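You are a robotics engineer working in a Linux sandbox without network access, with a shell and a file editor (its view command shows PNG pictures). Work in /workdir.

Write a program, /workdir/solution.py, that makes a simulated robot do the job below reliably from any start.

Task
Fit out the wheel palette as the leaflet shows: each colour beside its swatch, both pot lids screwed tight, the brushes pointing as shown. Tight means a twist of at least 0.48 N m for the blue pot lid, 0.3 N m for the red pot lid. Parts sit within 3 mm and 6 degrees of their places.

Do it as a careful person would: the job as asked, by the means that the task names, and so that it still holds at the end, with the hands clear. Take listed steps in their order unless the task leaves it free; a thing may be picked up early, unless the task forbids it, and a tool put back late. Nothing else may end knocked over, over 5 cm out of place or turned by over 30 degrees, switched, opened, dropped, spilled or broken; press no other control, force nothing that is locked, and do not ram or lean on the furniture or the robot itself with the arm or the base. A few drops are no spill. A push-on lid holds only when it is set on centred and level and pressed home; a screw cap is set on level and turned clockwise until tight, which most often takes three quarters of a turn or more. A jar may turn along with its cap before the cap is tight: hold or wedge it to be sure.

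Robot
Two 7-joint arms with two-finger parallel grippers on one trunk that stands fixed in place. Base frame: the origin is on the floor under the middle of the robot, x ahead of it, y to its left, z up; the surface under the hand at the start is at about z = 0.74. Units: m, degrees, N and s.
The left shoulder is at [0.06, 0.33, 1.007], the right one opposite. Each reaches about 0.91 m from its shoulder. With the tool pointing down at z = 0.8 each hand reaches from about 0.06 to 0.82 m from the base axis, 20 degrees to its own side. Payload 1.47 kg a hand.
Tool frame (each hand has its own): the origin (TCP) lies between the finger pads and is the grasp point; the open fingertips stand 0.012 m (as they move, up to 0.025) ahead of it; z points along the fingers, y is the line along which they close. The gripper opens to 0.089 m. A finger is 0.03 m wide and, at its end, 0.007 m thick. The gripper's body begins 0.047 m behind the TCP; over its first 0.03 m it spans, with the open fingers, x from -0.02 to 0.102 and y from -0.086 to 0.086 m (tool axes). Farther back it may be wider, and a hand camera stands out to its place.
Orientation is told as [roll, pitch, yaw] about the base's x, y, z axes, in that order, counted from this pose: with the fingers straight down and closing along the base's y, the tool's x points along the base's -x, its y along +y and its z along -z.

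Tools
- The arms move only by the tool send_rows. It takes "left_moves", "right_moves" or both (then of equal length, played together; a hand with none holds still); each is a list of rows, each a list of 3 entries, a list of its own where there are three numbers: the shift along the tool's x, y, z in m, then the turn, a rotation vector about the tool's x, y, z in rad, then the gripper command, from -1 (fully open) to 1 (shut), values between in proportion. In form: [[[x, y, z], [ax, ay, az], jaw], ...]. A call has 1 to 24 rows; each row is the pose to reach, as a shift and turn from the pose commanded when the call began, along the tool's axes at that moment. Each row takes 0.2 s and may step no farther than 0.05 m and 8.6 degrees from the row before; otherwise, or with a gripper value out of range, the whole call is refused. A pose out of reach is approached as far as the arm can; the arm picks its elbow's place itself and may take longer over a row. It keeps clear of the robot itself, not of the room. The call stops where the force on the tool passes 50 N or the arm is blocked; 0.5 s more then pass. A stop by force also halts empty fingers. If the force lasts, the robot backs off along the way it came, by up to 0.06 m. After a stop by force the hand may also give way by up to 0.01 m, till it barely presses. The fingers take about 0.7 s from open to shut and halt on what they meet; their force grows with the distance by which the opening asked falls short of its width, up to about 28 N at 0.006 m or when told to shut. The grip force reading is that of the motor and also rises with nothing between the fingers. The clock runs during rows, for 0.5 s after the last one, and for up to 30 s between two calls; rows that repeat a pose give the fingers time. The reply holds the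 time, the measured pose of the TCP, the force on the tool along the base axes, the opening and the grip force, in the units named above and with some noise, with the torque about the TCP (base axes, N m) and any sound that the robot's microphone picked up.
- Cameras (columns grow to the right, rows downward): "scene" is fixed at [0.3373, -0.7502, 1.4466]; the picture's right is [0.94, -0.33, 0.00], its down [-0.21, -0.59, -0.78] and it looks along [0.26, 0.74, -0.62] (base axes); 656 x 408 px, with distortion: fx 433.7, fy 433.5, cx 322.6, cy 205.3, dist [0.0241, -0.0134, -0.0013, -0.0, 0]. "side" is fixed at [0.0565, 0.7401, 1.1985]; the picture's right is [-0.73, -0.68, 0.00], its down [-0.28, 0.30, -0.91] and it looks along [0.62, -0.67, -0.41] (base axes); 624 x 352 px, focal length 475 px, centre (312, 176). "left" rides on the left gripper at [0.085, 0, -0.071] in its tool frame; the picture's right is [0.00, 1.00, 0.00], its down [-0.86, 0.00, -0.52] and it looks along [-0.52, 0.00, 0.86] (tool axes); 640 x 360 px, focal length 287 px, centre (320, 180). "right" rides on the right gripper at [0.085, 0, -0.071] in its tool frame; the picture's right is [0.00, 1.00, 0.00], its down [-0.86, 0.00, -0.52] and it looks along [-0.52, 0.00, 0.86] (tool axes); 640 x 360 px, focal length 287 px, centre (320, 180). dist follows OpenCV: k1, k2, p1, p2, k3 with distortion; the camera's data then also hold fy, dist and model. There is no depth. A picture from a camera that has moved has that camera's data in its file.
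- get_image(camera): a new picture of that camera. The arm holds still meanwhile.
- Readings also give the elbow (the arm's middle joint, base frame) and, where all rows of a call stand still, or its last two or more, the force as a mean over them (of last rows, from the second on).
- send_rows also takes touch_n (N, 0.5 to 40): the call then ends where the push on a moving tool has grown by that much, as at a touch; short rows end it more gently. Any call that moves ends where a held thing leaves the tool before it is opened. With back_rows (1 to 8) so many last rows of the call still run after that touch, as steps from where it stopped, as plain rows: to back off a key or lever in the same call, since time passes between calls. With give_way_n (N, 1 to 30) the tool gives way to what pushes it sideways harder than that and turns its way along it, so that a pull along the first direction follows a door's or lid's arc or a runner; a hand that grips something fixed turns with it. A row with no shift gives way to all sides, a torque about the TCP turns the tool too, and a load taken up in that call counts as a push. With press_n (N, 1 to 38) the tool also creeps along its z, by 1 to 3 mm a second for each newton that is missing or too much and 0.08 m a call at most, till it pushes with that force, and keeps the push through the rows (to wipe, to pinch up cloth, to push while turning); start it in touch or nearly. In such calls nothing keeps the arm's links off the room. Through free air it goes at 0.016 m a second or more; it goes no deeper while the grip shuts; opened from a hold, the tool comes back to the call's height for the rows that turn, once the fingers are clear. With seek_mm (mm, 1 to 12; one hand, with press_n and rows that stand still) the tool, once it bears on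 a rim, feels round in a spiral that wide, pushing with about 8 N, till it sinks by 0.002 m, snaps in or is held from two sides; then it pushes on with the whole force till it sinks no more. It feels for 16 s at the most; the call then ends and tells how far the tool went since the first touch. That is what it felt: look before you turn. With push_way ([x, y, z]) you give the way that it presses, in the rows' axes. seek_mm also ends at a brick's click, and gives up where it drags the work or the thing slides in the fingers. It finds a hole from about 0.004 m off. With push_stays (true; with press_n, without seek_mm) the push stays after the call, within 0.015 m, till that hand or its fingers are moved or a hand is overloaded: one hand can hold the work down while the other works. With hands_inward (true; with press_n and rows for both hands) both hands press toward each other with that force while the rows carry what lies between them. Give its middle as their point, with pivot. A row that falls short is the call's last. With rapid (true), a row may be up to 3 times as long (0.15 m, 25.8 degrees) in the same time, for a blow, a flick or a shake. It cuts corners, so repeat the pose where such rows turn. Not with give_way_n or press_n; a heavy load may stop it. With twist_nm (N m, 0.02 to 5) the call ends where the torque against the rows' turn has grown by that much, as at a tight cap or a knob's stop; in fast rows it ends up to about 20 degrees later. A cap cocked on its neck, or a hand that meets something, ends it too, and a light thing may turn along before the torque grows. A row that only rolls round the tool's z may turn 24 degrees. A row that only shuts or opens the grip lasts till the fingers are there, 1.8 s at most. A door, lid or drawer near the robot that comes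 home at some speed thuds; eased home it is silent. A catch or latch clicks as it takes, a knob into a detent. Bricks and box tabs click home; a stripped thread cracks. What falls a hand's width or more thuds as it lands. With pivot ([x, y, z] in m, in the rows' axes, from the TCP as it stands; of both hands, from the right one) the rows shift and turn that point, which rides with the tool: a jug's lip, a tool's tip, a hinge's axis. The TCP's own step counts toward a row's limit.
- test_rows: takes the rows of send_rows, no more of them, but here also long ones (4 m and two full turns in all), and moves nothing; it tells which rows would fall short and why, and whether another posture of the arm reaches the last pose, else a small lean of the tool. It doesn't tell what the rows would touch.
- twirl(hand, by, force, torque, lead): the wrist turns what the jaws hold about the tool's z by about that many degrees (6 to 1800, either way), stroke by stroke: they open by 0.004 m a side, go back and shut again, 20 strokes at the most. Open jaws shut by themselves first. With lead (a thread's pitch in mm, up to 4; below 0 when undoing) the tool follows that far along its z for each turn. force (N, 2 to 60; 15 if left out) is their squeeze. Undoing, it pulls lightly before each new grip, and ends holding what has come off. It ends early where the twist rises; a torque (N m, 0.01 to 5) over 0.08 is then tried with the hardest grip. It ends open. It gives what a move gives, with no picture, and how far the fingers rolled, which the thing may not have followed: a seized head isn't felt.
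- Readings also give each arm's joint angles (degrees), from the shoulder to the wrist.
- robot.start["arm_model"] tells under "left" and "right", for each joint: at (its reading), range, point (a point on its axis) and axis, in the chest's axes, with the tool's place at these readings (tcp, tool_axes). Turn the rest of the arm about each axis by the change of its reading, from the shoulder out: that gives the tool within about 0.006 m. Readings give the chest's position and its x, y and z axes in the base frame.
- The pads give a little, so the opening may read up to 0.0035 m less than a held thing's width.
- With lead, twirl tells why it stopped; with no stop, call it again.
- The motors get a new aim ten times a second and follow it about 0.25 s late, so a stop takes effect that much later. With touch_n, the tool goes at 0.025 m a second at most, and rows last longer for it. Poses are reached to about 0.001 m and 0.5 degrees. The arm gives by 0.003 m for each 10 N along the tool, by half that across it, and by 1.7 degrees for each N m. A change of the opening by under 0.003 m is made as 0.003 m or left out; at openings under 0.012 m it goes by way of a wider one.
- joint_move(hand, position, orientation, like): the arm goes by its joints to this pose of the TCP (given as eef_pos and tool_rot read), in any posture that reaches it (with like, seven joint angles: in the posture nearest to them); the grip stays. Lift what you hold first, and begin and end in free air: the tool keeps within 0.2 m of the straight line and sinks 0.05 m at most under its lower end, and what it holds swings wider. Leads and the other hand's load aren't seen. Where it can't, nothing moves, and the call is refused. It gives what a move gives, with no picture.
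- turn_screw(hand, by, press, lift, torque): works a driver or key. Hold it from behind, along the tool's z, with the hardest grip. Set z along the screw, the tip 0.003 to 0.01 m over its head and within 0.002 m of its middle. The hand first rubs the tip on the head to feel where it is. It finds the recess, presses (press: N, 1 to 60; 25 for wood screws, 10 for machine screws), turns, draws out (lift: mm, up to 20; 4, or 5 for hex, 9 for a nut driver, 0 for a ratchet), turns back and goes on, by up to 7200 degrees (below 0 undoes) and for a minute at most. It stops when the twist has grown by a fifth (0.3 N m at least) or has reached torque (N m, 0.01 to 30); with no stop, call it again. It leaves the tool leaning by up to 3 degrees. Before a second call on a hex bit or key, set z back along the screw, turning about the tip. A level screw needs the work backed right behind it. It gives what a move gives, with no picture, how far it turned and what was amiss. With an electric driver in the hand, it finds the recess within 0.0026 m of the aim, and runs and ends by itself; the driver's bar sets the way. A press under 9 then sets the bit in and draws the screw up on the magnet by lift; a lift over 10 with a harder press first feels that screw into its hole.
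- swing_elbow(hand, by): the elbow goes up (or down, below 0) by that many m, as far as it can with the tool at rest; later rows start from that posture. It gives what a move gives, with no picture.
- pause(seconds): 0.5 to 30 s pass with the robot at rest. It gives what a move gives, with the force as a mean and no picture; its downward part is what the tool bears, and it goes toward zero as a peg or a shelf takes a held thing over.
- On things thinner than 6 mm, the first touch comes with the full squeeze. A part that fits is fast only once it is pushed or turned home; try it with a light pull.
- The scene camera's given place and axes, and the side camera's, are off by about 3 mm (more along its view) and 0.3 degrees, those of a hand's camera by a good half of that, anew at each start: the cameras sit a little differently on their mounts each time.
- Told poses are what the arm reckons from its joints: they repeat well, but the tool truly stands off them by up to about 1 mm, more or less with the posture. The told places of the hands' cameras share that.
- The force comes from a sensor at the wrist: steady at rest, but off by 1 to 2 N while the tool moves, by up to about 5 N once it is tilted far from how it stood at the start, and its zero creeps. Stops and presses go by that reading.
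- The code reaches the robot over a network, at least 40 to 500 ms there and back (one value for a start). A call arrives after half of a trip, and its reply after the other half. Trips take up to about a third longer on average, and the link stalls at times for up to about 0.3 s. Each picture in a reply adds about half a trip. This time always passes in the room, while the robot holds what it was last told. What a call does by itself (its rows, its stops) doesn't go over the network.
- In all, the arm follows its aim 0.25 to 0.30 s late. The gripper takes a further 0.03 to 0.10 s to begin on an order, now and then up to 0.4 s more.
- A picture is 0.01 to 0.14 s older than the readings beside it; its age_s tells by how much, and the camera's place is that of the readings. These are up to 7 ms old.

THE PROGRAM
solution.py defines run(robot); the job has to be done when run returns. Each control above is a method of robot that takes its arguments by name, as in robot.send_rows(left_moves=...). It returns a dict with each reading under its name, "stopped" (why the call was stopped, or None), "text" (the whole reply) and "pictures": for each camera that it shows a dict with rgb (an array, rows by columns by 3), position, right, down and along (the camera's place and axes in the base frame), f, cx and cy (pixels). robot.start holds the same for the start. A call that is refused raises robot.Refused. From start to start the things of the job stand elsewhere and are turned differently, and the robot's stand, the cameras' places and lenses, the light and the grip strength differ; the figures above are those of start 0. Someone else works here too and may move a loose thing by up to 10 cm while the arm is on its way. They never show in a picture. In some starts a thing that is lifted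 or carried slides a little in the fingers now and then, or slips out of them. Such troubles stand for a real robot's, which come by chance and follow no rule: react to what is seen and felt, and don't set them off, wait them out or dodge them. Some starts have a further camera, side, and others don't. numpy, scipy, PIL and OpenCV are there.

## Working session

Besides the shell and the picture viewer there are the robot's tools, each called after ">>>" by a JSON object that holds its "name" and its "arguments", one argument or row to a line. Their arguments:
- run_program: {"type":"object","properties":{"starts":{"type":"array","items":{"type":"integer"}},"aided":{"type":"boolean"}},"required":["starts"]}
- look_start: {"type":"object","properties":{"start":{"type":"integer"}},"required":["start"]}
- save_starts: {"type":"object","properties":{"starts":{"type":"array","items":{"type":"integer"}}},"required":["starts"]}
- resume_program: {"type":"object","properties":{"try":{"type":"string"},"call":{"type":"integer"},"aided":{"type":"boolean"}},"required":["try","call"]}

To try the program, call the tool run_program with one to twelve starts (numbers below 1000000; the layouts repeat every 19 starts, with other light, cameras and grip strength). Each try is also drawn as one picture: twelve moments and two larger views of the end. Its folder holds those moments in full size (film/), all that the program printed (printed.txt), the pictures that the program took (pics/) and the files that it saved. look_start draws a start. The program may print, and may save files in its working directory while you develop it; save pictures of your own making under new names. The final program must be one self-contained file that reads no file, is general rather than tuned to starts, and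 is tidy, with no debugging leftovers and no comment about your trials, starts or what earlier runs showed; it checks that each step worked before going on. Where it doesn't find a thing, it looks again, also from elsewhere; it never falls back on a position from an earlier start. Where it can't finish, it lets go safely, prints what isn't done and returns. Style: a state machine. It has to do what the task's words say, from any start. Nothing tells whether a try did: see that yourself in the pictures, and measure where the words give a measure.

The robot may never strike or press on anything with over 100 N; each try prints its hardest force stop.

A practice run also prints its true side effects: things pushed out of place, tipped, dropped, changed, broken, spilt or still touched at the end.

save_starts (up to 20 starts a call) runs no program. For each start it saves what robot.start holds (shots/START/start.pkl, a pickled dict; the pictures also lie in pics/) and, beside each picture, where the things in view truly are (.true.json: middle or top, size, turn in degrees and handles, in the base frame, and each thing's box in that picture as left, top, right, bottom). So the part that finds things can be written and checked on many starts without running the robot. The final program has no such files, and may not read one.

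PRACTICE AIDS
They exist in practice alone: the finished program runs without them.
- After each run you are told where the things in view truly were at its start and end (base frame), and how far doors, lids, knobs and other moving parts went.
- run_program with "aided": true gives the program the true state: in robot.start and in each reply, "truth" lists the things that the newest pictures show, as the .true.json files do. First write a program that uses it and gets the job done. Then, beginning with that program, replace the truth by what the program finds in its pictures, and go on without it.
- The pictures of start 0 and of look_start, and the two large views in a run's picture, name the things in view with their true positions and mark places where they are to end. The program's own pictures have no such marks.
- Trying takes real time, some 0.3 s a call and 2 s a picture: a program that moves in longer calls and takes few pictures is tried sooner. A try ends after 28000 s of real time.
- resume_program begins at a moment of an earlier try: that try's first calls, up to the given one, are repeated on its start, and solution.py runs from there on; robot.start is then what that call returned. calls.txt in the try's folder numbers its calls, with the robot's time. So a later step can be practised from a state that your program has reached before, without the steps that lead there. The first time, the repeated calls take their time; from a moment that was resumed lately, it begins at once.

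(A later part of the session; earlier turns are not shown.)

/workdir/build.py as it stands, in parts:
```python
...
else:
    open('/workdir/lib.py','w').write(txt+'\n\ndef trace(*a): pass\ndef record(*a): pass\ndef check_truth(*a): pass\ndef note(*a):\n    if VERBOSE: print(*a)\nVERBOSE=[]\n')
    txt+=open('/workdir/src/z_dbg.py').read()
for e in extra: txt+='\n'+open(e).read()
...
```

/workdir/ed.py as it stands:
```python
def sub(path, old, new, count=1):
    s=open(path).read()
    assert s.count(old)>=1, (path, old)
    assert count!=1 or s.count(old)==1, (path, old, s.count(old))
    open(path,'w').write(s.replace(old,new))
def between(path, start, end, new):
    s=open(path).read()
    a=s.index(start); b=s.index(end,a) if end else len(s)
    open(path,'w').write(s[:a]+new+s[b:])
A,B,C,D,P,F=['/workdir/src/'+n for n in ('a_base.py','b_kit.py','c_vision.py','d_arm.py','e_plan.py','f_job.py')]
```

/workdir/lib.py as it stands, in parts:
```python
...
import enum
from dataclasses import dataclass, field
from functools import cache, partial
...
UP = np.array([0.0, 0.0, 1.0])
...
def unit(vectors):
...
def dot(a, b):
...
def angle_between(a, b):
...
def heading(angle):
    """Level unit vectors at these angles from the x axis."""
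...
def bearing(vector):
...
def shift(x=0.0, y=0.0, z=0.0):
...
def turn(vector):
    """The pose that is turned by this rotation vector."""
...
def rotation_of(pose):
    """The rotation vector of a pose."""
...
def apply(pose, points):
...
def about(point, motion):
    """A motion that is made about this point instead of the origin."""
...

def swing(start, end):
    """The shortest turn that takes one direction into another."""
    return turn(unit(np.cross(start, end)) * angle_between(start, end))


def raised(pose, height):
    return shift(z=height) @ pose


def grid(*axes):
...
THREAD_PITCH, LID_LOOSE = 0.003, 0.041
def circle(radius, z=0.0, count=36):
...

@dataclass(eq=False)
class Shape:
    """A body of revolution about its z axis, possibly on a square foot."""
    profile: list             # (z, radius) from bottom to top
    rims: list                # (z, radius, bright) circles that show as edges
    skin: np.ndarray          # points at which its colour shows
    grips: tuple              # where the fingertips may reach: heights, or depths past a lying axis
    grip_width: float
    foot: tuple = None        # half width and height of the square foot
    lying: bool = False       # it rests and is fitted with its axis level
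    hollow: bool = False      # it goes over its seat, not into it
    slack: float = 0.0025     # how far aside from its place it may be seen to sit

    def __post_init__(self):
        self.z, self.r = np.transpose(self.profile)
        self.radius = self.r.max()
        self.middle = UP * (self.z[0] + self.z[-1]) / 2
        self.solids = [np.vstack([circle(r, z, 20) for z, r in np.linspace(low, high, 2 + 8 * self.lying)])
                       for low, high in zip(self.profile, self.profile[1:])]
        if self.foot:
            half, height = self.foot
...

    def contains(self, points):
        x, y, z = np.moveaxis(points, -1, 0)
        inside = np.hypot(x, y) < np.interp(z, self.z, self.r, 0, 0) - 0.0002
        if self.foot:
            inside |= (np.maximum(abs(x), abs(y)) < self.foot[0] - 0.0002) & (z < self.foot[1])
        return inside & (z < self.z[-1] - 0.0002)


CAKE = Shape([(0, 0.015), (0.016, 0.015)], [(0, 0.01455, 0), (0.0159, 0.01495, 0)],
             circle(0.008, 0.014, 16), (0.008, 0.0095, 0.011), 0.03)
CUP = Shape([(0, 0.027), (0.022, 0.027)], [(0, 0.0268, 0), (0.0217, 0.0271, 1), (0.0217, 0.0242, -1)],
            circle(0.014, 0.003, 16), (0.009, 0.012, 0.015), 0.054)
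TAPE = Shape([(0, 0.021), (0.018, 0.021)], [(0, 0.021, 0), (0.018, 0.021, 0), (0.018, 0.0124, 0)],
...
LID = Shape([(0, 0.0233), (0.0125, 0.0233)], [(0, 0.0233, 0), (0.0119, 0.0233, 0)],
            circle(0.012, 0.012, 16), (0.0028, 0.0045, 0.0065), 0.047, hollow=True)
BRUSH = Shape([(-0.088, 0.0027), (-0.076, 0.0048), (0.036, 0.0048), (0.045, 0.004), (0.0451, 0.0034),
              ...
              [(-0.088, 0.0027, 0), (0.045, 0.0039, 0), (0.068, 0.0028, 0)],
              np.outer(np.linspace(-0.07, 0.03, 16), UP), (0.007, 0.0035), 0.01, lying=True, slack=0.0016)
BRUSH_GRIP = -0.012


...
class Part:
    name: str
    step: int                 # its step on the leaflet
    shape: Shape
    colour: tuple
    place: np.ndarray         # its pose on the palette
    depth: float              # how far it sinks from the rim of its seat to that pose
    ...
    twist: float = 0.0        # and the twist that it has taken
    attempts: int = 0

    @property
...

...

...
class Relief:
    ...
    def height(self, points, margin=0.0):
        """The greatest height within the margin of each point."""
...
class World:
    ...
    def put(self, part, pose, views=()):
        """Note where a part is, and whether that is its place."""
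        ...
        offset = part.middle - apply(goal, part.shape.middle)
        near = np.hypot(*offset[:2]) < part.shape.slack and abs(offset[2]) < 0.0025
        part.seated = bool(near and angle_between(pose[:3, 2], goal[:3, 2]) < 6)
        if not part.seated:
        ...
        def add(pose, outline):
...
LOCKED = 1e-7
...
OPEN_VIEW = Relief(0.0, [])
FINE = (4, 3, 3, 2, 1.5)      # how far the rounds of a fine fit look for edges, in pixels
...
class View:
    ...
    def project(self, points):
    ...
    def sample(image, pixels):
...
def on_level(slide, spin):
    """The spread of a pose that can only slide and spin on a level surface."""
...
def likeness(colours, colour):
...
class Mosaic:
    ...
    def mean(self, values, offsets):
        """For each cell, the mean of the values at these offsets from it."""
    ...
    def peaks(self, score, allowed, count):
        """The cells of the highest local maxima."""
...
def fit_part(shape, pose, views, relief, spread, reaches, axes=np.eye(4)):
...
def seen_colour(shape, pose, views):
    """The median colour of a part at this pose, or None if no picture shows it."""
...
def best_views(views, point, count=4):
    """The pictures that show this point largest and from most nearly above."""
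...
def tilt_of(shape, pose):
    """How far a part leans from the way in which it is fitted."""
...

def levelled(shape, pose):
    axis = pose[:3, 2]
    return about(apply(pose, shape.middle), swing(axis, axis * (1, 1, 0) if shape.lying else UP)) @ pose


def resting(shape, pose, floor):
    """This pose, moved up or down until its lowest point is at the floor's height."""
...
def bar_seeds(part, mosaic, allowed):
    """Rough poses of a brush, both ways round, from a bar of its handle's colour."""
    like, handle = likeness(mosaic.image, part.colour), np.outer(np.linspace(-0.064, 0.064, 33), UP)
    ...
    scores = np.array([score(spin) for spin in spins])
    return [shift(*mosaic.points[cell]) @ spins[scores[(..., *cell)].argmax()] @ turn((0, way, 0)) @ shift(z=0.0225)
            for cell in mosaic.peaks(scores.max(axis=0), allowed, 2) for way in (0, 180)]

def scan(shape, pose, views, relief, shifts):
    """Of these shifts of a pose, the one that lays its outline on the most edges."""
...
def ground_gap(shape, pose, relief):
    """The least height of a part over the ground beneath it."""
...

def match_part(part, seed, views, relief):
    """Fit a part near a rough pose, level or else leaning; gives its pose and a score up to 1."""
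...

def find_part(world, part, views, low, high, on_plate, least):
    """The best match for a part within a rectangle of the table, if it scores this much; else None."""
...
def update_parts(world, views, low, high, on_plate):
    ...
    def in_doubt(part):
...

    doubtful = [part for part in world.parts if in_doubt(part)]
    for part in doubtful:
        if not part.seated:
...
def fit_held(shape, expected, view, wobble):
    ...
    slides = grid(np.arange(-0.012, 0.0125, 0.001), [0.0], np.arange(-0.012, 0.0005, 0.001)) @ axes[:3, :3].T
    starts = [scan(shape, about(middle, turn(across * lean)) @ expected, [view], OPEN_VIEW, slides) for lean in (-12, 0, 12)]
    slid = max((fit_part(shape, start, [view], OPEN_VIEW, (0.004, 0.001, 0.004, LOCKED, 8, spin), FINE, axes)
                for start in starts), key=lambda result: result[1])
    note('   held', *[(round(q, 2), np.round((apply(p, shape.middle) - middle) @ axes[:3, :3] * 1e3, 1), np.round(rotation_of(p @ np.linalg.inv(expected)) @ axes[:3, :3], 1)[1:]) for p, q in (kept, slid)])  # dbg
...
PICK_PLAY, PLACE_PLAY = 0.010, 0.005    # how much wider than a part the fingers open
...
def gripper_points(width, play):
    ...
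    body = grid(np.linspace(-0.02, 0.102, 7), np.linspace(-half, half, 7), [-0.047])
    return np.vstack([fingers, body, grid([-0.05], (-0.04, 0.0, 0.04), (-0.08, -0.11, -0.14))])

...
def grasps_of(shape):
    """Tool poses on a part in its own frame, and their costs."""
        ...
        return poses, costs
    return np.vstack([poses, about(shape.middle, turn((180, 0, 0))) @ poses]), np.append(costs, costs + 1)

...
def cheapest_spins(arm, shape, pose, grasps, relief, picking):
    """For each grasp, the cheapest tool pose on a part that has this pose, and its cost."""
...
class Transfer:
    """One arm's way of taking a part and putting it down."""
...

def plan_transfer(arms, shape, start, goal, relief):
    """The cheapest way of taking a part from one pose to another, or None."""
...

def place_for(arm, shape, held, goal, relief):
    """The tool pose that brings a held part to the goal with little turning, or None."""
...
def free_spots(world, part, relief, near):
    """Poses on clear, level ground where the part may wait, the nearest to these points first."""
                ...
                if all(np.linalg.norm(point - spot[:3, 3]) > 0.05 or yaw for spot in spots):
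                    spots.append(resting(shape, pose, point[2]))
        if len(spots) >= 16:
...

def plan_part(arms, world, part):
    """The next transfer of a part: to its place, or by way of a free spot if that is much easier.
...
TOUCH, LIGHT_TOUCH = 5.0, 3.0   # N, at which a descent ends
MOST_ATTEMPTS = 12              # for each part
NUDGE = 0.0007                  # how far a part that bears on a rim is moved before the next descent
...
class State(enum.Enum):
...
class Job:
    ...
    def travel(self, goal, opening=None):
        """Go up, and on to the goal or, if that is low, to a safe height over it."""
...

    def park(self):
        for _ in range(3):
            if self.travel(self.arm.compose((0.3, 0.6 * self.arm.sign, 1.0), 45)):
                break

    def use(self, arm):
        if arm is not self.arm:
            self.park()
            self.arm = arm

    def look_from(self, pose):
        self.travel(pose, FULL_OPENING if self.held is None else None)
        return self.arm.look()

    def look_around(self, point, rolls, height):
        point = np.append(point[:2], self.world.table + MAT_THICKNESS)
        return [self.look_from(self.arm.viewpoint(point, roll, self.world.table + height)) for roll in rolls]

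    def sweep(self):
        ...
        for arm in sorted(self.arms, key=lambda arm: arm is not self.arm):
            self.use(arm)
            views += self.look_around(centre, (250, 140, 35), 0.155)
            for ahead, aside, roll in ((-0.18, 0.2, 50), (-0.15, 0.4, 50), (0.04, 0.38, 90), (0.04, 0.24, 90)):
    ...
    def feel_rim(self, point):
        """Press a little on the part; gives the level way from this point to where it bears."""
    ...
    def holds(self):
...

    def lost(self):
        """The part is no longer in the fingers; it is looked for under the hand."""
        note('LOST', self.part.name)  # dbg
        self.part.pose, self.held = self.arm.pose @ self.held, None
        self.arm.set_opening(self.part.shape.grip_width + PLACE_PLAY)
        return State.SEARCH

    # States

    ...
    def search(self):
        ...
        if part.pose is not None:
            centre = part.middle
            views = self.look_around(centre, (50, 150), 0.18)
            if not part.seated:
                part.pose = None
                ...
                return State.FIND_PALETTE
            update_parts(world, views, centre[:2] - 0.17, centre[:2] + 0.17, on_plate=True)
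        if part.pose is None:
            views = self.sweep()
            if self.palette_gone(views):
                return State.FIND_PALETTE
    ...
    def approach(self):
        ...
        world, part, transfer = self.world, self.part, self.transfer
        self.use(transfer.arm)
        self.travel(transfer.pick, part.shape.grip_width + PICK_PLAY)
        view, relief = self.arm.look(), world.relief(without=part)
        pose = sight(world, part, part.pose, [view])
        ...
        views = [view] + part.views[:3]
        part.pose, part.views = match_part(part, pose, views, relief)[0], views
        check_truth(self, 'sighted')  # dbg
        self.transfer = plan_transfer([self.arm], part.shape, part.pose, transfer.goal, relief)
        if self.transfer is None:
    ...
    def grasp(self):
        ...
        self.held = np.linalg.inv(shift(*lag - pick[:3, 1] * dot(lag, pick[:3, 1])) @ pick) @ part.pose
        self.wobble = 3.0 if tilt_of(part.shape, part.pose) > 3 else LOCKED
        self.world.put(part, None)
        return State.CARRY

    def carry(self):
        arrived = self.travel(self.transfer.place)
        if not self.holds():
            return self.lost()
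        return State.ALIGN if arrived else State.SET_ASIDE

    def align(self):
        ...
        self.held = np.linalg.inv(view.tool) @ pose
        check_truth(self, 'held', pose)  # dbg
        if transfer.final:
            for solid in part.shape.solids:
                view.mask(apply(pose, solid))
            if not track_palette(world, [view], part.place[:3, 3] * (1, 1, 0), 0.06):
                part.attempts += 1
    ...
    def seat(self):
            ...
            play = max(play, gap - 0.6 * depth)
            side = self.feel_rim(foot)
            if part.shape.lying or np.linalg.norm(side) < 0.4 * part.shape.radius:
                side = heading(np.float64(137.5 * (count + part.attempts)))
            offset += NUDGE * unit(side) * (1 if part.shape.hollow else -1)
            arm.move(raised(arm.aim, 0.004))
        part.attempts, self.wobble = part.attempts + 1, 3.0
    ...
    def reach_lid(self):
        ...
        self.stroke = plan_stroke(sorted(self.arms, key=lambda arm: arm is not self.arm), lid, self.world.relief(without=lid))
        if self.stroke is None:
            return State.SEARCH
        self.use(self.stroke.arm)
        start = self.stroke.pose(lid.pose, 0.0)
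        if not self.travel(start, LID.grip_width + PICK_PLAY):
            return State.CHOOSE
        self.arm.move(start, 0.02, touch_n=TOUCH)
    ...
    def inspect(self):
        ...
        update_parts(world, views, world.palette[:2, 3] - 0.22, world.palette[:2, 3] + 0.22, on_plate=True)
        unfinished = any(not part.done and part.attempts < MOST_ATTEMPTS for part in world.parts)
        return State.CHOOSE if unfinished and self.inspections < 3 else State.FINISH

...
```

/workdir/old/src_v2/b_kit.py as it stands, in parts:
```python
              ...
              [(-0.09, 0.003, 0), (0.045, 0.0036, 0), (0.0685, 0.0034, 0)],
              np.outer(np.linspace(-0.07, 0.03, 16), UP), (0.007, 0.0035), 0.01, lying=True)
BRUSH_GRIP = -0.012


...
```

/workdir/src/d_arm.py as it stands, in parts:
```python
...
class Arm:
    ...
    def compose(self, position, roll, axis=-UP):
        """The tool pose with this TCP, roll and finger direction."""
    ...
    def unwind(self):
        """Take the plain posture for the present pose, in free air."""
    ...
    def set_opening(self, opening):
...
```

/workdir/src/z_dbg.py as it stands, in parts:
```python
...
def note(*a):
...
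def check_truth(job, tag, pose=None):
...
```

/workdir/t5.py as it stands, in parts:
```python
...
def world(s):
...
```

```bash
cd /workdir && export OMP_NUM_THREADS=1 OPENBLAS_NUM_THREADS=1; python - <<'E'
from ed import *
# ---- kit
sub(B,'''    slack: float = 0.0025     # how far aside from its place it may be seen to sit
''','''    mouth: int = 0            # 1 if only its top face is recessed, -1 if only its bottom face
''')
sub(B,'''circle(0.008, 0.014, 16), (0.008, 0.0095, 0.011), 0.03)''','''circle(0.008, 0.014, 16), (0.008, 0.0095, 0.011), 0.03, mouth=1)''')
sub(B,'''(0.009, 0.012, 0.015), 0.054)''','''(0.009, 0.012, 0.015), 0.054, mouth=1)''')
sub(B,'''0.047, hollow=True)''','''0.047, hollow=True, mouth=-1)''')
sub(B,''', lying=True, slack=0.0016)
BRUSH_GRIP = -0.012
''',''', lying=True)
BRUSH_GRIP, HANDLE_MIDDLE = -0.012, -0.0215
''')
sub(B,'''    def contains(self, points):''','''    def reversed(self, pose):
        """This pose with the body's ends swapped; a brush's handle stays where it is."""
        return pose @ about(UP * HANDLE_MIDDLE if self.lying else self.middle, turn((0, 180, 0)))

    def contains(self, points):''')
sub(B,'''    attempts: int = 0
''','''    recess_limit: float = 0.0   # after a tumble, the contrast from which a face counts as recessed
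    attempts: int = 0
''')
sub(B,'''        near = np.hypot(*offset[:2]) < part.shape.slack and abs(offset[2]) < 0.0025
''','''        near = np.hypot(*offset[:2]) < 0.0028 and abs(offset[2]) < 0.0025 and abs(dot(offset, goal[:3, 2])) < 0.0025 - 0.0008 * part.shape.lying
''')
sub(B,'''        near = np.hypot(*offset[:2]) < 0.0028 and abs(offset[2]) < 0.0025 and abs(dot(offset, goal[:3, 2])) < 0.0025 - 0.0008 * part.shape.lying
        part.seated = bool(near and angle_between(pose[:3, 2], goal[:3, 2]) < 6)
''','''        near = np.hypot(*offset[:2]) < 0.0027 and abs(offset[2]) < 0.0025
        slipped = part.shape.lying and abs(dot(offset, goal[:3, 2])) > 0.0017     # the clips let a brush slide
        part.seated = bool(near and not slipped and angle_between(pose[:3, 2], goal[:3, 2]) < 6)
''')
# ---- vision
sub(C,'''    return about(apply(pose, shape.middle), swing(axis, axis * (1, 1, 0) if shape.lying else UP)) @ pose''',
'''    upright = -UP if shape.mouth and axis[2] < -0.7 else UP
    return about(apply(pose, shape.middle), swing(axis, upright)) @ pose''')
sub(C,'''def levelled(shape, pose):
''','''def levelled(shape, pose):
    """This pose with its axis upright; a part that is known to be upside down stays so."""
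''')
sub(C,'''"""Rough poses of a brush, both ways round, from a bar of its handle's colour."""''','''"""Rough poses of a brush, from a bar of its handle's colour."""''')
sub(C,'''    return [shift(*mosaic.points[cell]) @ spins[scores[(..., *cell)].argmax()] @ turn((0, way, 0)) @ shift(z=0.0225)
            for cell in mosaic.peaks(scores.max(axis=0), allowed, 2) for way in (0, 180)]''','''    return [shift(*mosaic.points[cell]) @ spins[scores[(..., *cell)].argmax()] @ shift(z=-HANDLE_MIDDLE)
            for cell in mosaic.peaks(scores.max(axis=0), allowed, 2)]''')
between(C,'def match_part(','def find_part(','''def rate(part, pose, views, relief, spread):
    """Fit a part near this pose; gives its pose and a score up to 1 for outline and colour."""
    shape = part.shape
    pose, quality = fit_part(shape, pose, views, relief, spread, (5, 4, 3, 3, 2, 1.5))
    colour = seen_colour(shape, pose, views)
    if colour is None or not (shape.lying or -0.005 < ground_gap(shape, pose, relief) < 0.007):
        return pose, 0.0
    return pose, quality * float(likeness(colour, part.colour)) ** 0.3


def best_of(results):
    return max(results, key=lambda result: result[1])


def match_brush(part, seed, views, relief):
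    """Fit a brush near a rough pose, either way round, level or else with one end raised."""
    shape, results = part.shape, []
    shifts = grid(np.arange(-5, 6) / 1000, np.arange(-3, 4) * 0.003, np.arange(-8, 9) * 0.002) @ seed[:3, :3].T
    for slope in (0, -6, 6, -12, 12, -20, 20):
        start = scan(shape, seed @ turn((slope, 0, 0)), views, relief, shifts)
        for _ in range(2):
            pose, score = rate(part, start, views, relief, (0.01, 0.01, 0.01, 4, 4, 5))
            results.append((pose, score - 0.03 * bool(slope)))
            start = shape.reversed(pose)
    return best_of(results)


def match_round(part, seed, views, relief):
    """Fit a round part near a rough pose, level or else leaning."""
    shape, middle = part.shape, apply(seed, part.shape.middle)
    spin = 25 if shape.foot else LOCKED
    steps = np.arange(-0.7, 0.71, 0.07) * shape.radius * (1.5 if shape.foot else 1)
    ground = relief.height(middle + np.vstack([np.zeros(3), circle(shape.radius, count=12)]))
    heights = {ground[0], np.median(ground), ground.min(), ground.max()}
    if part.pot and part.pot.pose is not None and np.hypot(*(middle - part.pot.middle)[:2]) < shape.radius:
        heights.add(part.pot.pose[2, 3] + LID_LOOSE)
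    level = levelled(shape, seed)
    starts = [scan(shape, resting(shape, level, height), views, relief, grid(steps, steps, [0.0])) for height in heights]
    flat = best_of(rate(part, turn_on_spot(shape, start, UP * yaw), views, relief, on_level(0.01, spin))
                   for start in starts for yaw in ((0, 30, 60) if shape.foot else (0,)))
    steady = abs(relief.height(flat[0][:3, 3]) - apply(flat[0], shape.hull)[:, 2].min()) < 0.001
    if flat[1] > 0.6 and steady and np.ptp(ground) < 0.002:
        return flat

    leans = [rotation_of(seed @ np.linalg.inv(level)), *22 * heading(np.arange(0, 360, 60))]
    if flat[1] < 0.45:
        leans += [*90 * heading(np.arange(0, 360, 30)), *55 * heading(np.arange(0, 360, 45))]
    base = shift(*middle - apply(flat[0], shape.middle)) @ flat[0]
    lowest = ground.min() if np.ptp(ground) < 0.03 else np.median(ground)
    shifts = grid(steps[2:-2:2], steps[2:-2:2], [0.0, 0.004])
    starts = [scan(shape, resting(shape, turn_on_spot(shape, base, lean), lowest), views[:2], relief, shifts) for lean in leans]
    leaning = best_of(rate(part, start, views, relief, (0.01, 0.01, 0.004, 12, 12, 12 if tilt_of(shape, start) > 45 else spin))
                      for start in starts)
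    note('      flat %.2f steady %d lean %.2f tilt %.0f' % (flat[1], steady, leaning[1], tilt_of(shape, leaning[0])))  # dbg
    leans_clearly = 6 < tilt_of(shape, leaning[0]) < 174
    return leaning if leans_clearly and leaning[1] > flat[1] + 0.09 * steady else flat


def match_part(part, seed, views, relief):
    """The best pose of a part near a rough one, and its score."""
    match = match_brush if part.shape.lying else match_round
    return match(part, seed, best_views(views, apply(seed, part.shape.middle)), relief)


''')
sub(C,'''def levelled(shape, pose):''','''def turn_on_spot(shape, pose, vector):
    """This pose, turned about the part's middle by a rotation vector in the base frame."""
    return about(apply(pose, shape.middle), turn(vector)) @ pose


def levelled(shape, pose):''')
sub(C,'''    axis = pose[:3, 2]
    upright = -UP if shape.mouth and axis[2] < -0.7 else UP
    return about(apply(pose, shape.middle), swing(axis, upright)) @ pose''','''    axis = pose[:3, 2]
    upright = -UP if shape.mouth and axis[2] < -0.7 else UP
    return turn_on_spot(shape, pose, unit(np.cross(axis, upright)) * angle_between(axis, upright))''')
between(A,'def swing(','def raised','')
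sub(C,'''[scan(shape, about(middle, turn(across * lean)) @ expected, [view], OPEN_VIEW, slides) for lean in (-12, 0, 12)]''','''[scan(shape, turn_on_spot(shape, expected, across * lean), [view], OPEN_VIEW, slides) for lean in (-12, 0, 12)]''')
sub(C,'''    slid = max((fit_part(shape, start, [view], OPEN_VIEW, (0.004, 0.001, 0.004, LOCKED, 8, spin), FINE, axes)
                for start in starts), key=lambda result: result[1])''','''    slid = best_of(fit_part(shape, start, [view], OPEN_VIEW, (0.004, 0.001, 0.004, LOCKED, 8, spin), FINE, axes)
                   for start in starts)''')
open(C,'a').write('''

def recess_contrast(part, pose, view):
    """How clearly the top face shows an inner wall near its far edge; None if it is seen too flat or steep."""
    shape = part.shape
    top = UP * shape.z[-1]
    eye = apply(np.linalg.inv(pose), view.eye) - top
    if not 25 < angle_between(eye, UP) < 60:
        return None
    inward = np.arange(0.005, 0.0009, -0.0002)
    points = top + (shape.radius - inward)[:, None, None] * heading(bearing(-eye) + np.arange(-35, 36, 5))
    tones = np.log(view.sample(view.image, view.project(apply(pose, points))) @ unit(np.square(part.colour)) + 0.02).mean(axis=1)
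    face = inward > 0.0029
    return float(abs(tones - np.polyval(np.polyfit(inward[face], tones[face], 1), inward))[~face].max())
''')
# ---- planning
between(P,'def plan_transfer(','def place_for','''def plan_transfer(arms, shape, start, goals, relief):
    """The cheapest way of taking a part from one pose to one of the goals, or None."""
    grasps, grasp_costs = grasps_of(shape)
    best = None
    for arm in arms:
        picks, pick_costs = cheapest_spins(arm, shape, start, grasps, relief, True)
        usable = np.isfinite(pick_costs)
        for goal in goals if usable.any() else ():
            places, place_costs = cheapest_spins(arm, shape, goal, grasps[usable], relief, False)
            costs = (grasp_costs + pick_costs)[usable] + place_costs
            k = costs.argmin()
            if costs[k] < (best.cost if best else np.inf):
                best = Transfer(arm, picks[usable][k], places[k], goal, costs[k])
    return best


''')
between(P,'def plan_part(','@dataclass\nclass Stroke','''def plan_righting(arms, shape, start, spots, relief):
    """A transfer that lets a fallen part tip upright on a free spot, or else lays it on its side there."""
    for tilt in (0.6 * np.degrees(np.arctan2(shape.radius, shape.middle[2])), 90):
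        goals = [resting(shape, turn_on_spot(shape, spot, lean), spot[2, 3])
                 for spot in spots[:5] for lean in tilt * heading(np.arange(0, 360, 45))]
        transfer = plan_transfer(arms, shape, start, goals, relief)
        if transfer:
            return replace(transfer, final=False)
    return None


def plan_part(arms, world, part):
    """The next transfer of a part: to its place, or by way of a free spot if that is much easier."""
    shape, relief, goal = part.shape, world.relief(without=part), world.goal(part)
    fallen = tilt_of(shape, part.pose) > 50
    best = None if fallen else plan_transfer(arms, shape, part.pose, [goal], relief)
    lowest = best.cost if best else np.inf
    spots = free_spots(world, part, relief, (part.middle, goal[:3, 3])) if lowest > 9 else []
    for spot in [] if fallen else spots:
        first = plan_transfer(arms, shape, part.pose, [spot], relief)
        second = first and plan_transfer(arms, shape, spot, [goal], relief)
        if second and first.cost / 2 + second.cost + 4 < lowest:
            best, lowest = replace(first, final=False), first.cost / 2 + second.cost + 4
            if lowest < 9:
                break
    return best if best or shape.lying else plan_righting(arms, shape, part.pose, spots, relief)


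''')
sub(A,'dataclass, field','dataclass, field, replace')
sub(P,'''spots.append(resting(shape, pose, point[2]))''','''spots.append(resting(shape, pose, point[2] + 0.004 * shape.lying))    # room for the fingertips''')
sub(P,'''    return np.vstack([fingers, body, grid([-0.05], (-0.04, 0.0, 0.04), (-0.08, -0.11, -0.14))])''','''    neck = grid([-0.05], (-0.04, 0.0, 0.04), (-0.08, -0.11, -0.14))
    return np.vstack([fingers, body, neck, circle(0.07, -0.24, 6)])''')
sub(P,'''np.vstack([poses, about(shape.middle, turn((180, 0, 0))) @ poses])''','''np.vstack([poses, shape.reversed(np.eye(4)) @ poses])''')
# ---- job
sub(F,'MOST_ATTEMPTS = 12              # for each part','MOST_ATTEMPTS = 15              # for each part\nRECESS_CONTRAST = 0.17          # from which a face counts as recessed')
between(F,'    def park(self):','    def look_from','''    def park(self):
        """Take the arm at work out of the way and into its plain posture; tells whether it got there."""
        arm = self.arm
        for _ in range(4):
            parked = self.travel(arm.compose((0.3, 0.6 * arm.sign, 1.0), 45))
            if parked and arm.wound < 25:
                break
            if parked:
                arm.unwind()
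        return parked

    def use(self, arm):
        """Put this arm to work, unless the other one can't get out of its way."""
        if (arm is not self.arm or arm.wound > 70) and self.park():
            self.arm = arm
        return arm is self.arm

''')
sub(F,'''            self.use(arm)
            views += self.look_around(centre, (250''','''            if not self.use(arm):
                continue
            views += self.look_around(centre, (250''')
sub(F,'''            self.use(arm)
            for x, y, roll''','''            if not self.use(arm):
                continue
            for x, y, roll''')
sub(F,'''        self.part.pose, self.held = self.arm.pose @ self.held, None
''','''        self.part.pose, self.held = levelled(self.part.shape, self.arm.pose @ self.held), None
        self.part.recess_limit = RECESS_CONTRAST
''')
sub(F,'''self.part.pose, self.held = levelled(self.part.shape, self.arm.pose @ self.held), None''','''self.part.pose, self.held = shift(*(self.arm.pose @ self.held)[:3, 3]), None''')
sub(F,'''    def lost(self):''','''    def upside_down(self, pose, view):
        """Whether the held part shows the wrong face. After each such finding, the next must be clearer."""
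        part = self.part
        contrast = recess_contrast(part, pose, view) if part.shape.mouth else None
        note('   recess', contrast and round(contrast, 2), round(part.recess_limit, 2))  # dbg
        if contrast is None or not part.recess_limit:
            return False
        wrong = part.shape.mouth * (contrast - part.recess_limit) < 0
        part.recess_limit = (part.recess_limit + contrast) / 2 if wrong else 0.0
        return wrong

    def lost(self):''')
sub(F,'''            centre = part.middle
            views = self.look_around(centre, (50, 150), 0.18)
''','''            centre, axis = part.middle, part.pose[:3, 2]
            views = self.look_around(centre, (40, 130, 220), 0.18)
''')
sub(F,'''centre[:2] + 0.17, on_plate=True)
''','''centre[:2] + 0.17, on_plate=True)
            if part.pose is not None and part.shape.mouth and dot(axis, part.pose[:3, 2]) < -0.8:
                part.pose = part.shape.reversed(part.pose)     # the outline doesn't tell its faces apart
''')
sub(F,'''        self.use(transfer.arm)
        self.travel(transfer.pick, part.shape.grip_width + PICK_PLAY)
''','''        if not (self.use(transfer.arm) and self.travel(transfer.pick, part.shape.grip_width + PICK_PLAY)):
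            self.park()
            return State.CHOOSE
''')
sub(F,'''        part.pose, part.views = match_part(part, pose, views, relief)[0], views
''','''        refined, score = match_part(part, pose, views, relief)
        alike = angle_between(refined[:3, 2], pose[:3, 2]) < 40
        part.pose, part.views = refined if alike and score > 0.4 else pose, views
''')
sub(F,'''part.pose, transfer.goal, relief)''','''part.pose, [transfer.goal], relief)''')
sub(F,'''        arrived = self.travel(self.transfer.place)
        if not self.holds():''','''        arrived = self.travel(self.transfer.place)
        if not arrived and self.holds():
            arrived = self.park() and self.holds() and self.travel(self.transfer.place)
        if not self.holds():''')
sub(F,'''        check_truth(self, 'held', pose)  # dbg
''','''        check_truth(self, 'held', pose)  # dbg
        if transfer.final and self.upside_down(pose, view):
            self.held = part.shape.reversed(self.held)
            return State.SET_ASIDE
''')
sub(F,'''            side = self.feel_rim(foot)
            if part.shape.lying or np.linalg.norm(side) < 0.4 * part.shape.radius:
                side = heading(np.float64(137.5 * (count + part.attempts)))
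            offset += NUDGE * unit(side) * (1 if part.shape.hollow else -1)
''','''            if part.shape.lying:    # across the clips, by turns to either side
                offset = transfer.goal[:3, 0] * 0.0012 * (count // 2 + 1) * (-1) ** count
            else:
                side = self.feel_rim(foot)
                if np.linalg.norm(side) < 0.4 * part.shape.radius:
                    side = heading(np.float64(137.5 * (count + part.attempts)))
                offset += NUDGE * unit(side) * (1 if part.shape.hollow else -1)
''')
sub(F,'''        self.arm.set_opening(self.part.shape.grip_width + PLACE_PLAY)
        self.held = None
        self.world.put(self.part, self.transfer.goal)
        return State.CHECK if self.transfer.final else State.CHOOSE''','''        part, goal = self.part, self.transfer.goal
        self.arm.set_opening(part.shape.grip_width + PLACE_PLAY)
        self.held = None
        self.world.put(part, goal)
        if self.transfer.final:
            return State.CHECK
        return State.CHOOSE if abs(goal[2, 2]) > 0.99 else State.SEARCH     # it may have tipped or rolled''')
sub(F,'''        if self.stroke is None:
            return State.SEARCH
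        self.use(self.stroke.arm)
        start = self.stroke.pose(lid.pose, 0.0)
        if not self.travel(start, LID.grip_width + PICK_PLAY):
            return State.CHOOSE''','''        if self.stroke is None:
            return State.SEARCH
        start = self.stroke.pose(lid.pose, 0.0)
        if not (self.use(self.stroke.arm) and self.travel(start, LID.grip_width + PICK_PLAY)):
            self.park()
            return State.CHOOSE''')
sub(F,'''        unfinished = any(not part.done and part.attempts < MOST_ATTEMPTS for part in world.parts)
        return State.CHOOSE if unfinished and self.inspections < 3 else State.FINISH''','''        if self.inspections == 3 or all(part.done for part in world.parts):
            return State.FINISH
        for part in world.parts:
            part.attempts = min(part.attempts, MOST_ATTEMPTS - 5)
        return State.CHOOSE''')
sub(F,'''        if self.inspections == 3 or''','''        if self.inspections >= 3 or''')
sub(F,'''        self.wobble = 3.0 if tilt_of(part.shape, part.pose) > 3 else LOCKED
''','''        self.wobble = 3.0 if tilt_of(part.shape, part.pose) > 3 else LOCKED
        if tilt_of(part.shape, part.pose) > 50:
            part.recess_limit = part.recess_limit or RECESS_CONTRAST
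''')
sub(C,'''    doubtful = [part for part in world.parts if in_doubt(part)]
''','''    keep_world(world, views, low, high, on_plate)  # dbg
    doubtful = [part for part in world.parts if in_doubt(part)]
''')
open('/workdir/src/z_dbg.py','a').write('''

_WORLDS = []


def keep_world(world, views, low, high, on_plate):
    _WORLDS.append(dict(last=len(_REC), count=len(views), low=low, high=high, on_plate=on_plate, palette=world.palette, mat=world.mat,
                        rests={p.name: r for p, r in world.rests.items()}, parts={p.name: (p.pose, p.seated, p.turned) for p in world.parts}))
    _pickle.dump(_WORLDS, open('worlds.pkl', 'wb'))
''')
sub('/workdir/build.py','def check_truth(*a): pass','def check_truth(*a): pass\\ndef keep_world(*a): pass')
E
python build.py --lib && time python t24.py && python t3.py 2>&1 | grep -o '^[0-9]* [0-9.]*s\|!![^ ]*\|[a-z]* brush:[^]]*][^]]*]' | tr '\n' ' ' | sed 's/ \([0-9]* [0-9.]*s\)/\n\1/g' | sed 's/  */ /g'
```

```text
1818 lines
red cake (0.6847, -0.036) 90 ['l c12 55/2->37@[ 0.47 -0.06]', 'l c3 32/5->0@[ 0.66 -0.01]'] 1
red cake (0.78, 0.3) 90 [None] 0
red cake (0.75, -0.3) 180 ['r c17 35/55->90@[ 0.71 -0.23]', 'r c17 35/18->37@[ 0.71 -0.22]', 'r c8 19/20->0@[ 0.66 -0.01]'] 1
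red cake (0.42, 0.0) 90 ['l c13 50/3->37@[0.41 0.06]', 'l c4 32/5->0@[ 0.66 -0.01]'] 1
blue lid (0.78, 0.3) 90 ['l c35 10/55->45@[0.71 0.22]', 'l c4 25/20->0@[ 0.7  -0.08]'] 0
blue lid (0.75, -0.3) 180 ['r c17 35/55->90@[ 0.71 -0.23]', 'r c14 51/5->45@[ 0.63 -0.28]', 'r c3 35/10->0@[ 0.7  -0.08]'] 2
blue lid (0.42, 0.0) 90 ['l c11 55/10->45@[ 0.39 -0.12]', 'r c3 30/15->0@[ 0.7  -0.08]'] 2
mixing cup (0.78, 0.3) 90 ['l c36 20/39->41@[0.71 0.29]', 'l c2 31/10->0@[0.62 0.06]'] 1
mixing cup (0.75, -0.3) 180 ['r c13 35/55->90@[ 0.71 -0.29]', 'r c12 56/6->41@[ 0.65 -0.27]', 'r c2 31/10->0@[0.62 0.06]'] 2
mixing cup (0.42, 0.0) 90 ['r c11 55/6->41@[0.39 0.  ]', 'r c2 31/10->0@[0.62 0.06]'] 3
blue pot (0.78, 0.3) 90 ['l c24 25/39->26@[0.59 0.23]', 'r c2 26/0->0@[ 0.7  -0.08]'] 0
blue pot (0.42, 0.0) 90 ['r c12 55/10->26@[ 0.53 -0.21]', 'r c1 21/5->0@[ 0.7  -0.08]'] 1
tape roll (0.78, 0.3) 90 ['l c41 10/55->40@[0.71 0.22]', 'l c3 25/15->0@[ 0.62 -0.08]'] 0
tape roll (0.75, -0.3) 180 ['r c13 35/55->90@[ 0.71 -0.27]', 'r c12 56/5->40@[ 0.65 -0.28]', 'r c2 30/10->0@[ 0.62 -0.08]'] 2
tape roll (0.42, 0.0) 90 ['l c12 56/5->40@[ 0.41 -0.  ]', 'l c2 30/10->0@[ 0.62 -0.08]'] 2
0 13.7s red brush:0.63[0.5055,-0.2941,0.7717][-0. 1. 0.] black brush:0.66[0.5496,-0.2942,0.7716][-0. 1. 0.]
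2 16.7s red brush:0.66[0.5052,-0.491,0.7729][-0.01 1. 0. ] !!blue:0.70/2.0 black brush:0.64[0.5493,-0.4907,0.7725][-0.01 1. -0. ]
8 14.5s red brush:0.61[0.5056,-0.3439,0.7715][-0. 1. 0.] black brush:0.67[0.5497,-0.3438,0.7713][0. 1. 0.]
11 12.1s red brush:0.68[0.5555,-0.294,0.7714][-0. 1. 0.] black brush:0.73[0.5995,-0.294,0.7712][-0. 1. -0.]
12 13.6s red brush:0.61[0.5551,-0.4442,0.7722][-0. 1. 0.] !!mixi:0.58/2.7/t16v15 black brush:0.65[0.5989,-0.444,0.7724][ 0. 1. -0.]
13 12.6s red brush:0.63[0.5048,-0.3941,0.7716][ 0. 1. -0.] black brush:0.63[0.5489,-0.3941,0.7713][ 0. 1. -0.]
16 14.0s red brush:0.65[0.5045,-0.3942,0.7718][0. 1. 0.] black brush:0.67[0.5487,-0.3943,0.7713][0. 1. 0.]
17 12.1s red brush:0.62[0.5552,-0.3442,0.7711][0. 1. 0.] black brush:0.66[0.5991,-0.3442,0.7712][-0. 1. 0.]
20 14.0s red brush:0.64[0.5053,-0.3435,0.7714][-0. 1. 0.] black brush:0.67[0.5494,-0.3434,0.7714][0. 1. 0.]
23 13.4s red brush:0.70[0.5055,-0.4938,0.7719][-0. 1. 0.] black brush:0.68[0.5497,-0.4936,0.7719][0. 1. 0.]
28 13.5s red brush:0.60[0.5078,-0.399,0.7715][-0. 1. 0.] black brush:0.68[0.5518,-0.3989,0.7715][-0. 1. 0.]
44 12.3s red brush:0.57[0.5068,-0.2849,0.7715][0. 1. 0.] black brush:0.61[0.5509,-0.2852,0.7711][ 0.01 1. -0. ] 
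real	0m20.026s
user	0m19.774s
sys	0m0.220s
```

```bash
cd /workdir && ls && wc -l src/*.py && cat build.py && cat x_drop.py
```

```text
an.py
build.py
col.py
crop.py
ds.py
ed.py
f2.py
fitpal.py
geo.py
kin.py
lib.py
lib0.py
mont.py
old
ov.py
pics
pics.py
q0.json
q1.json
runs
seg.sh
shots
solution.py
src
start0
t1.py
t10.py
t11.py
t12.py
t13.py
t14.py
t15.py
t16.py
t17.py
t18.py
t19.py
t2.py
t20.py
t21.py
t22.py
t23.py
t24.py
t25.py
t26.py
t27.py
t28.py
t3.py
t4.py
t5.py
t6.py
t7.py
t8.py
t9.py
tr.sh
truth.py
v
x_drop.py
x_elbow.py
x_look.py
   82 src/a_base.py
  301 src/b_kit.py
  552 src/c_vision.py
  188 src/d_arm.py
  196 src/e_plan.py
  446 src/f_job.py
   53 src/z_dbg.py
 1818 total
import sys,glob,re
final='--final' in sys.argv
extra=[a for a in sys.argv[1:] if not a.startswith('--')]
files=sorted(glob.glob('/workdir/src/[a-y]_*.py'))
txt=''.join(open(f).read() for f in files)
if final:
    txt=''.join(l for l in txt.splitlines(True) if not l.rstrip().endswith('# dbg'))
else:
    open('/workdir/lib.py','w').write(txt+'\n\ndef trace(*a): pass\ndef record(*a): pass\ndef check_truth(*a): pass\ndef keep_world(*a): pass\ndef note(*a):\n    if VERBOSE: print(*a)\nVERBOSE=[]\n')
    txt+=open('/workdir/src/z_dbg.py').read()
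for e in extra: txt+='\n'+open(e).read()
if '--lib' not in sys.argv: open('/workdir/solution.py','w').write(txt.rstrip()+'\n')
compile(txt,'s','exec'); print(len(txt.splitlines()),'lines')
# practice only: lets go of some parts during the carry, to exercise the recovery
DROP_SHARE = {'cake': 0.3, 'cup': 1, 'pot': 0.5, 'lid': 0.5, 'roll': 1, 'brush': 0.5}
def prepare(job):
    rng = np.random.default_rng(int(abs(job.arms[0].pose[:3, 3]).sum() * 1e6) + 1)
    todo = {p for p in job.world.parts if rng.random() < DROP_SHARE[p.name.split()[-1]]}
    note('   drops', [p.name for p in todo])
    follow = Arm.follow
    def dropping(arm, poses, **options):
        if job.held is not None and job.part in todo and len(poses) > 4 and not options and np.hypot(*(poses[-1] - arm.aim)[:2, 3]) > 0.05:
            todo.discard(job.part)
            k = int(rng.integers(0, len(poses) - 1))
            opening = 1 - 2 * (arm.width + 0.012) / FULL_OPENING
            batch = poses[:k + 3][:24]
            rows = [[m.tolist(), np.radians(s).tolist(), 1.0 if i < k else opening] for i, (m, s) in enumerate(difference(arm.aim, p) for p in batch)]
            arm.reply = arm.robot.send_rows(**{f"{arm.side}_moves": rows})
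            note('DROP', job.part.name, k, len(poses))
            arm.aim = arm.pose
            follow(arm, [arm.aim])
            arm.reply['stopped'] = 'left the tool'
            return False
        return follow(arm, poses, **options)
    Arm.follow = dropping
```

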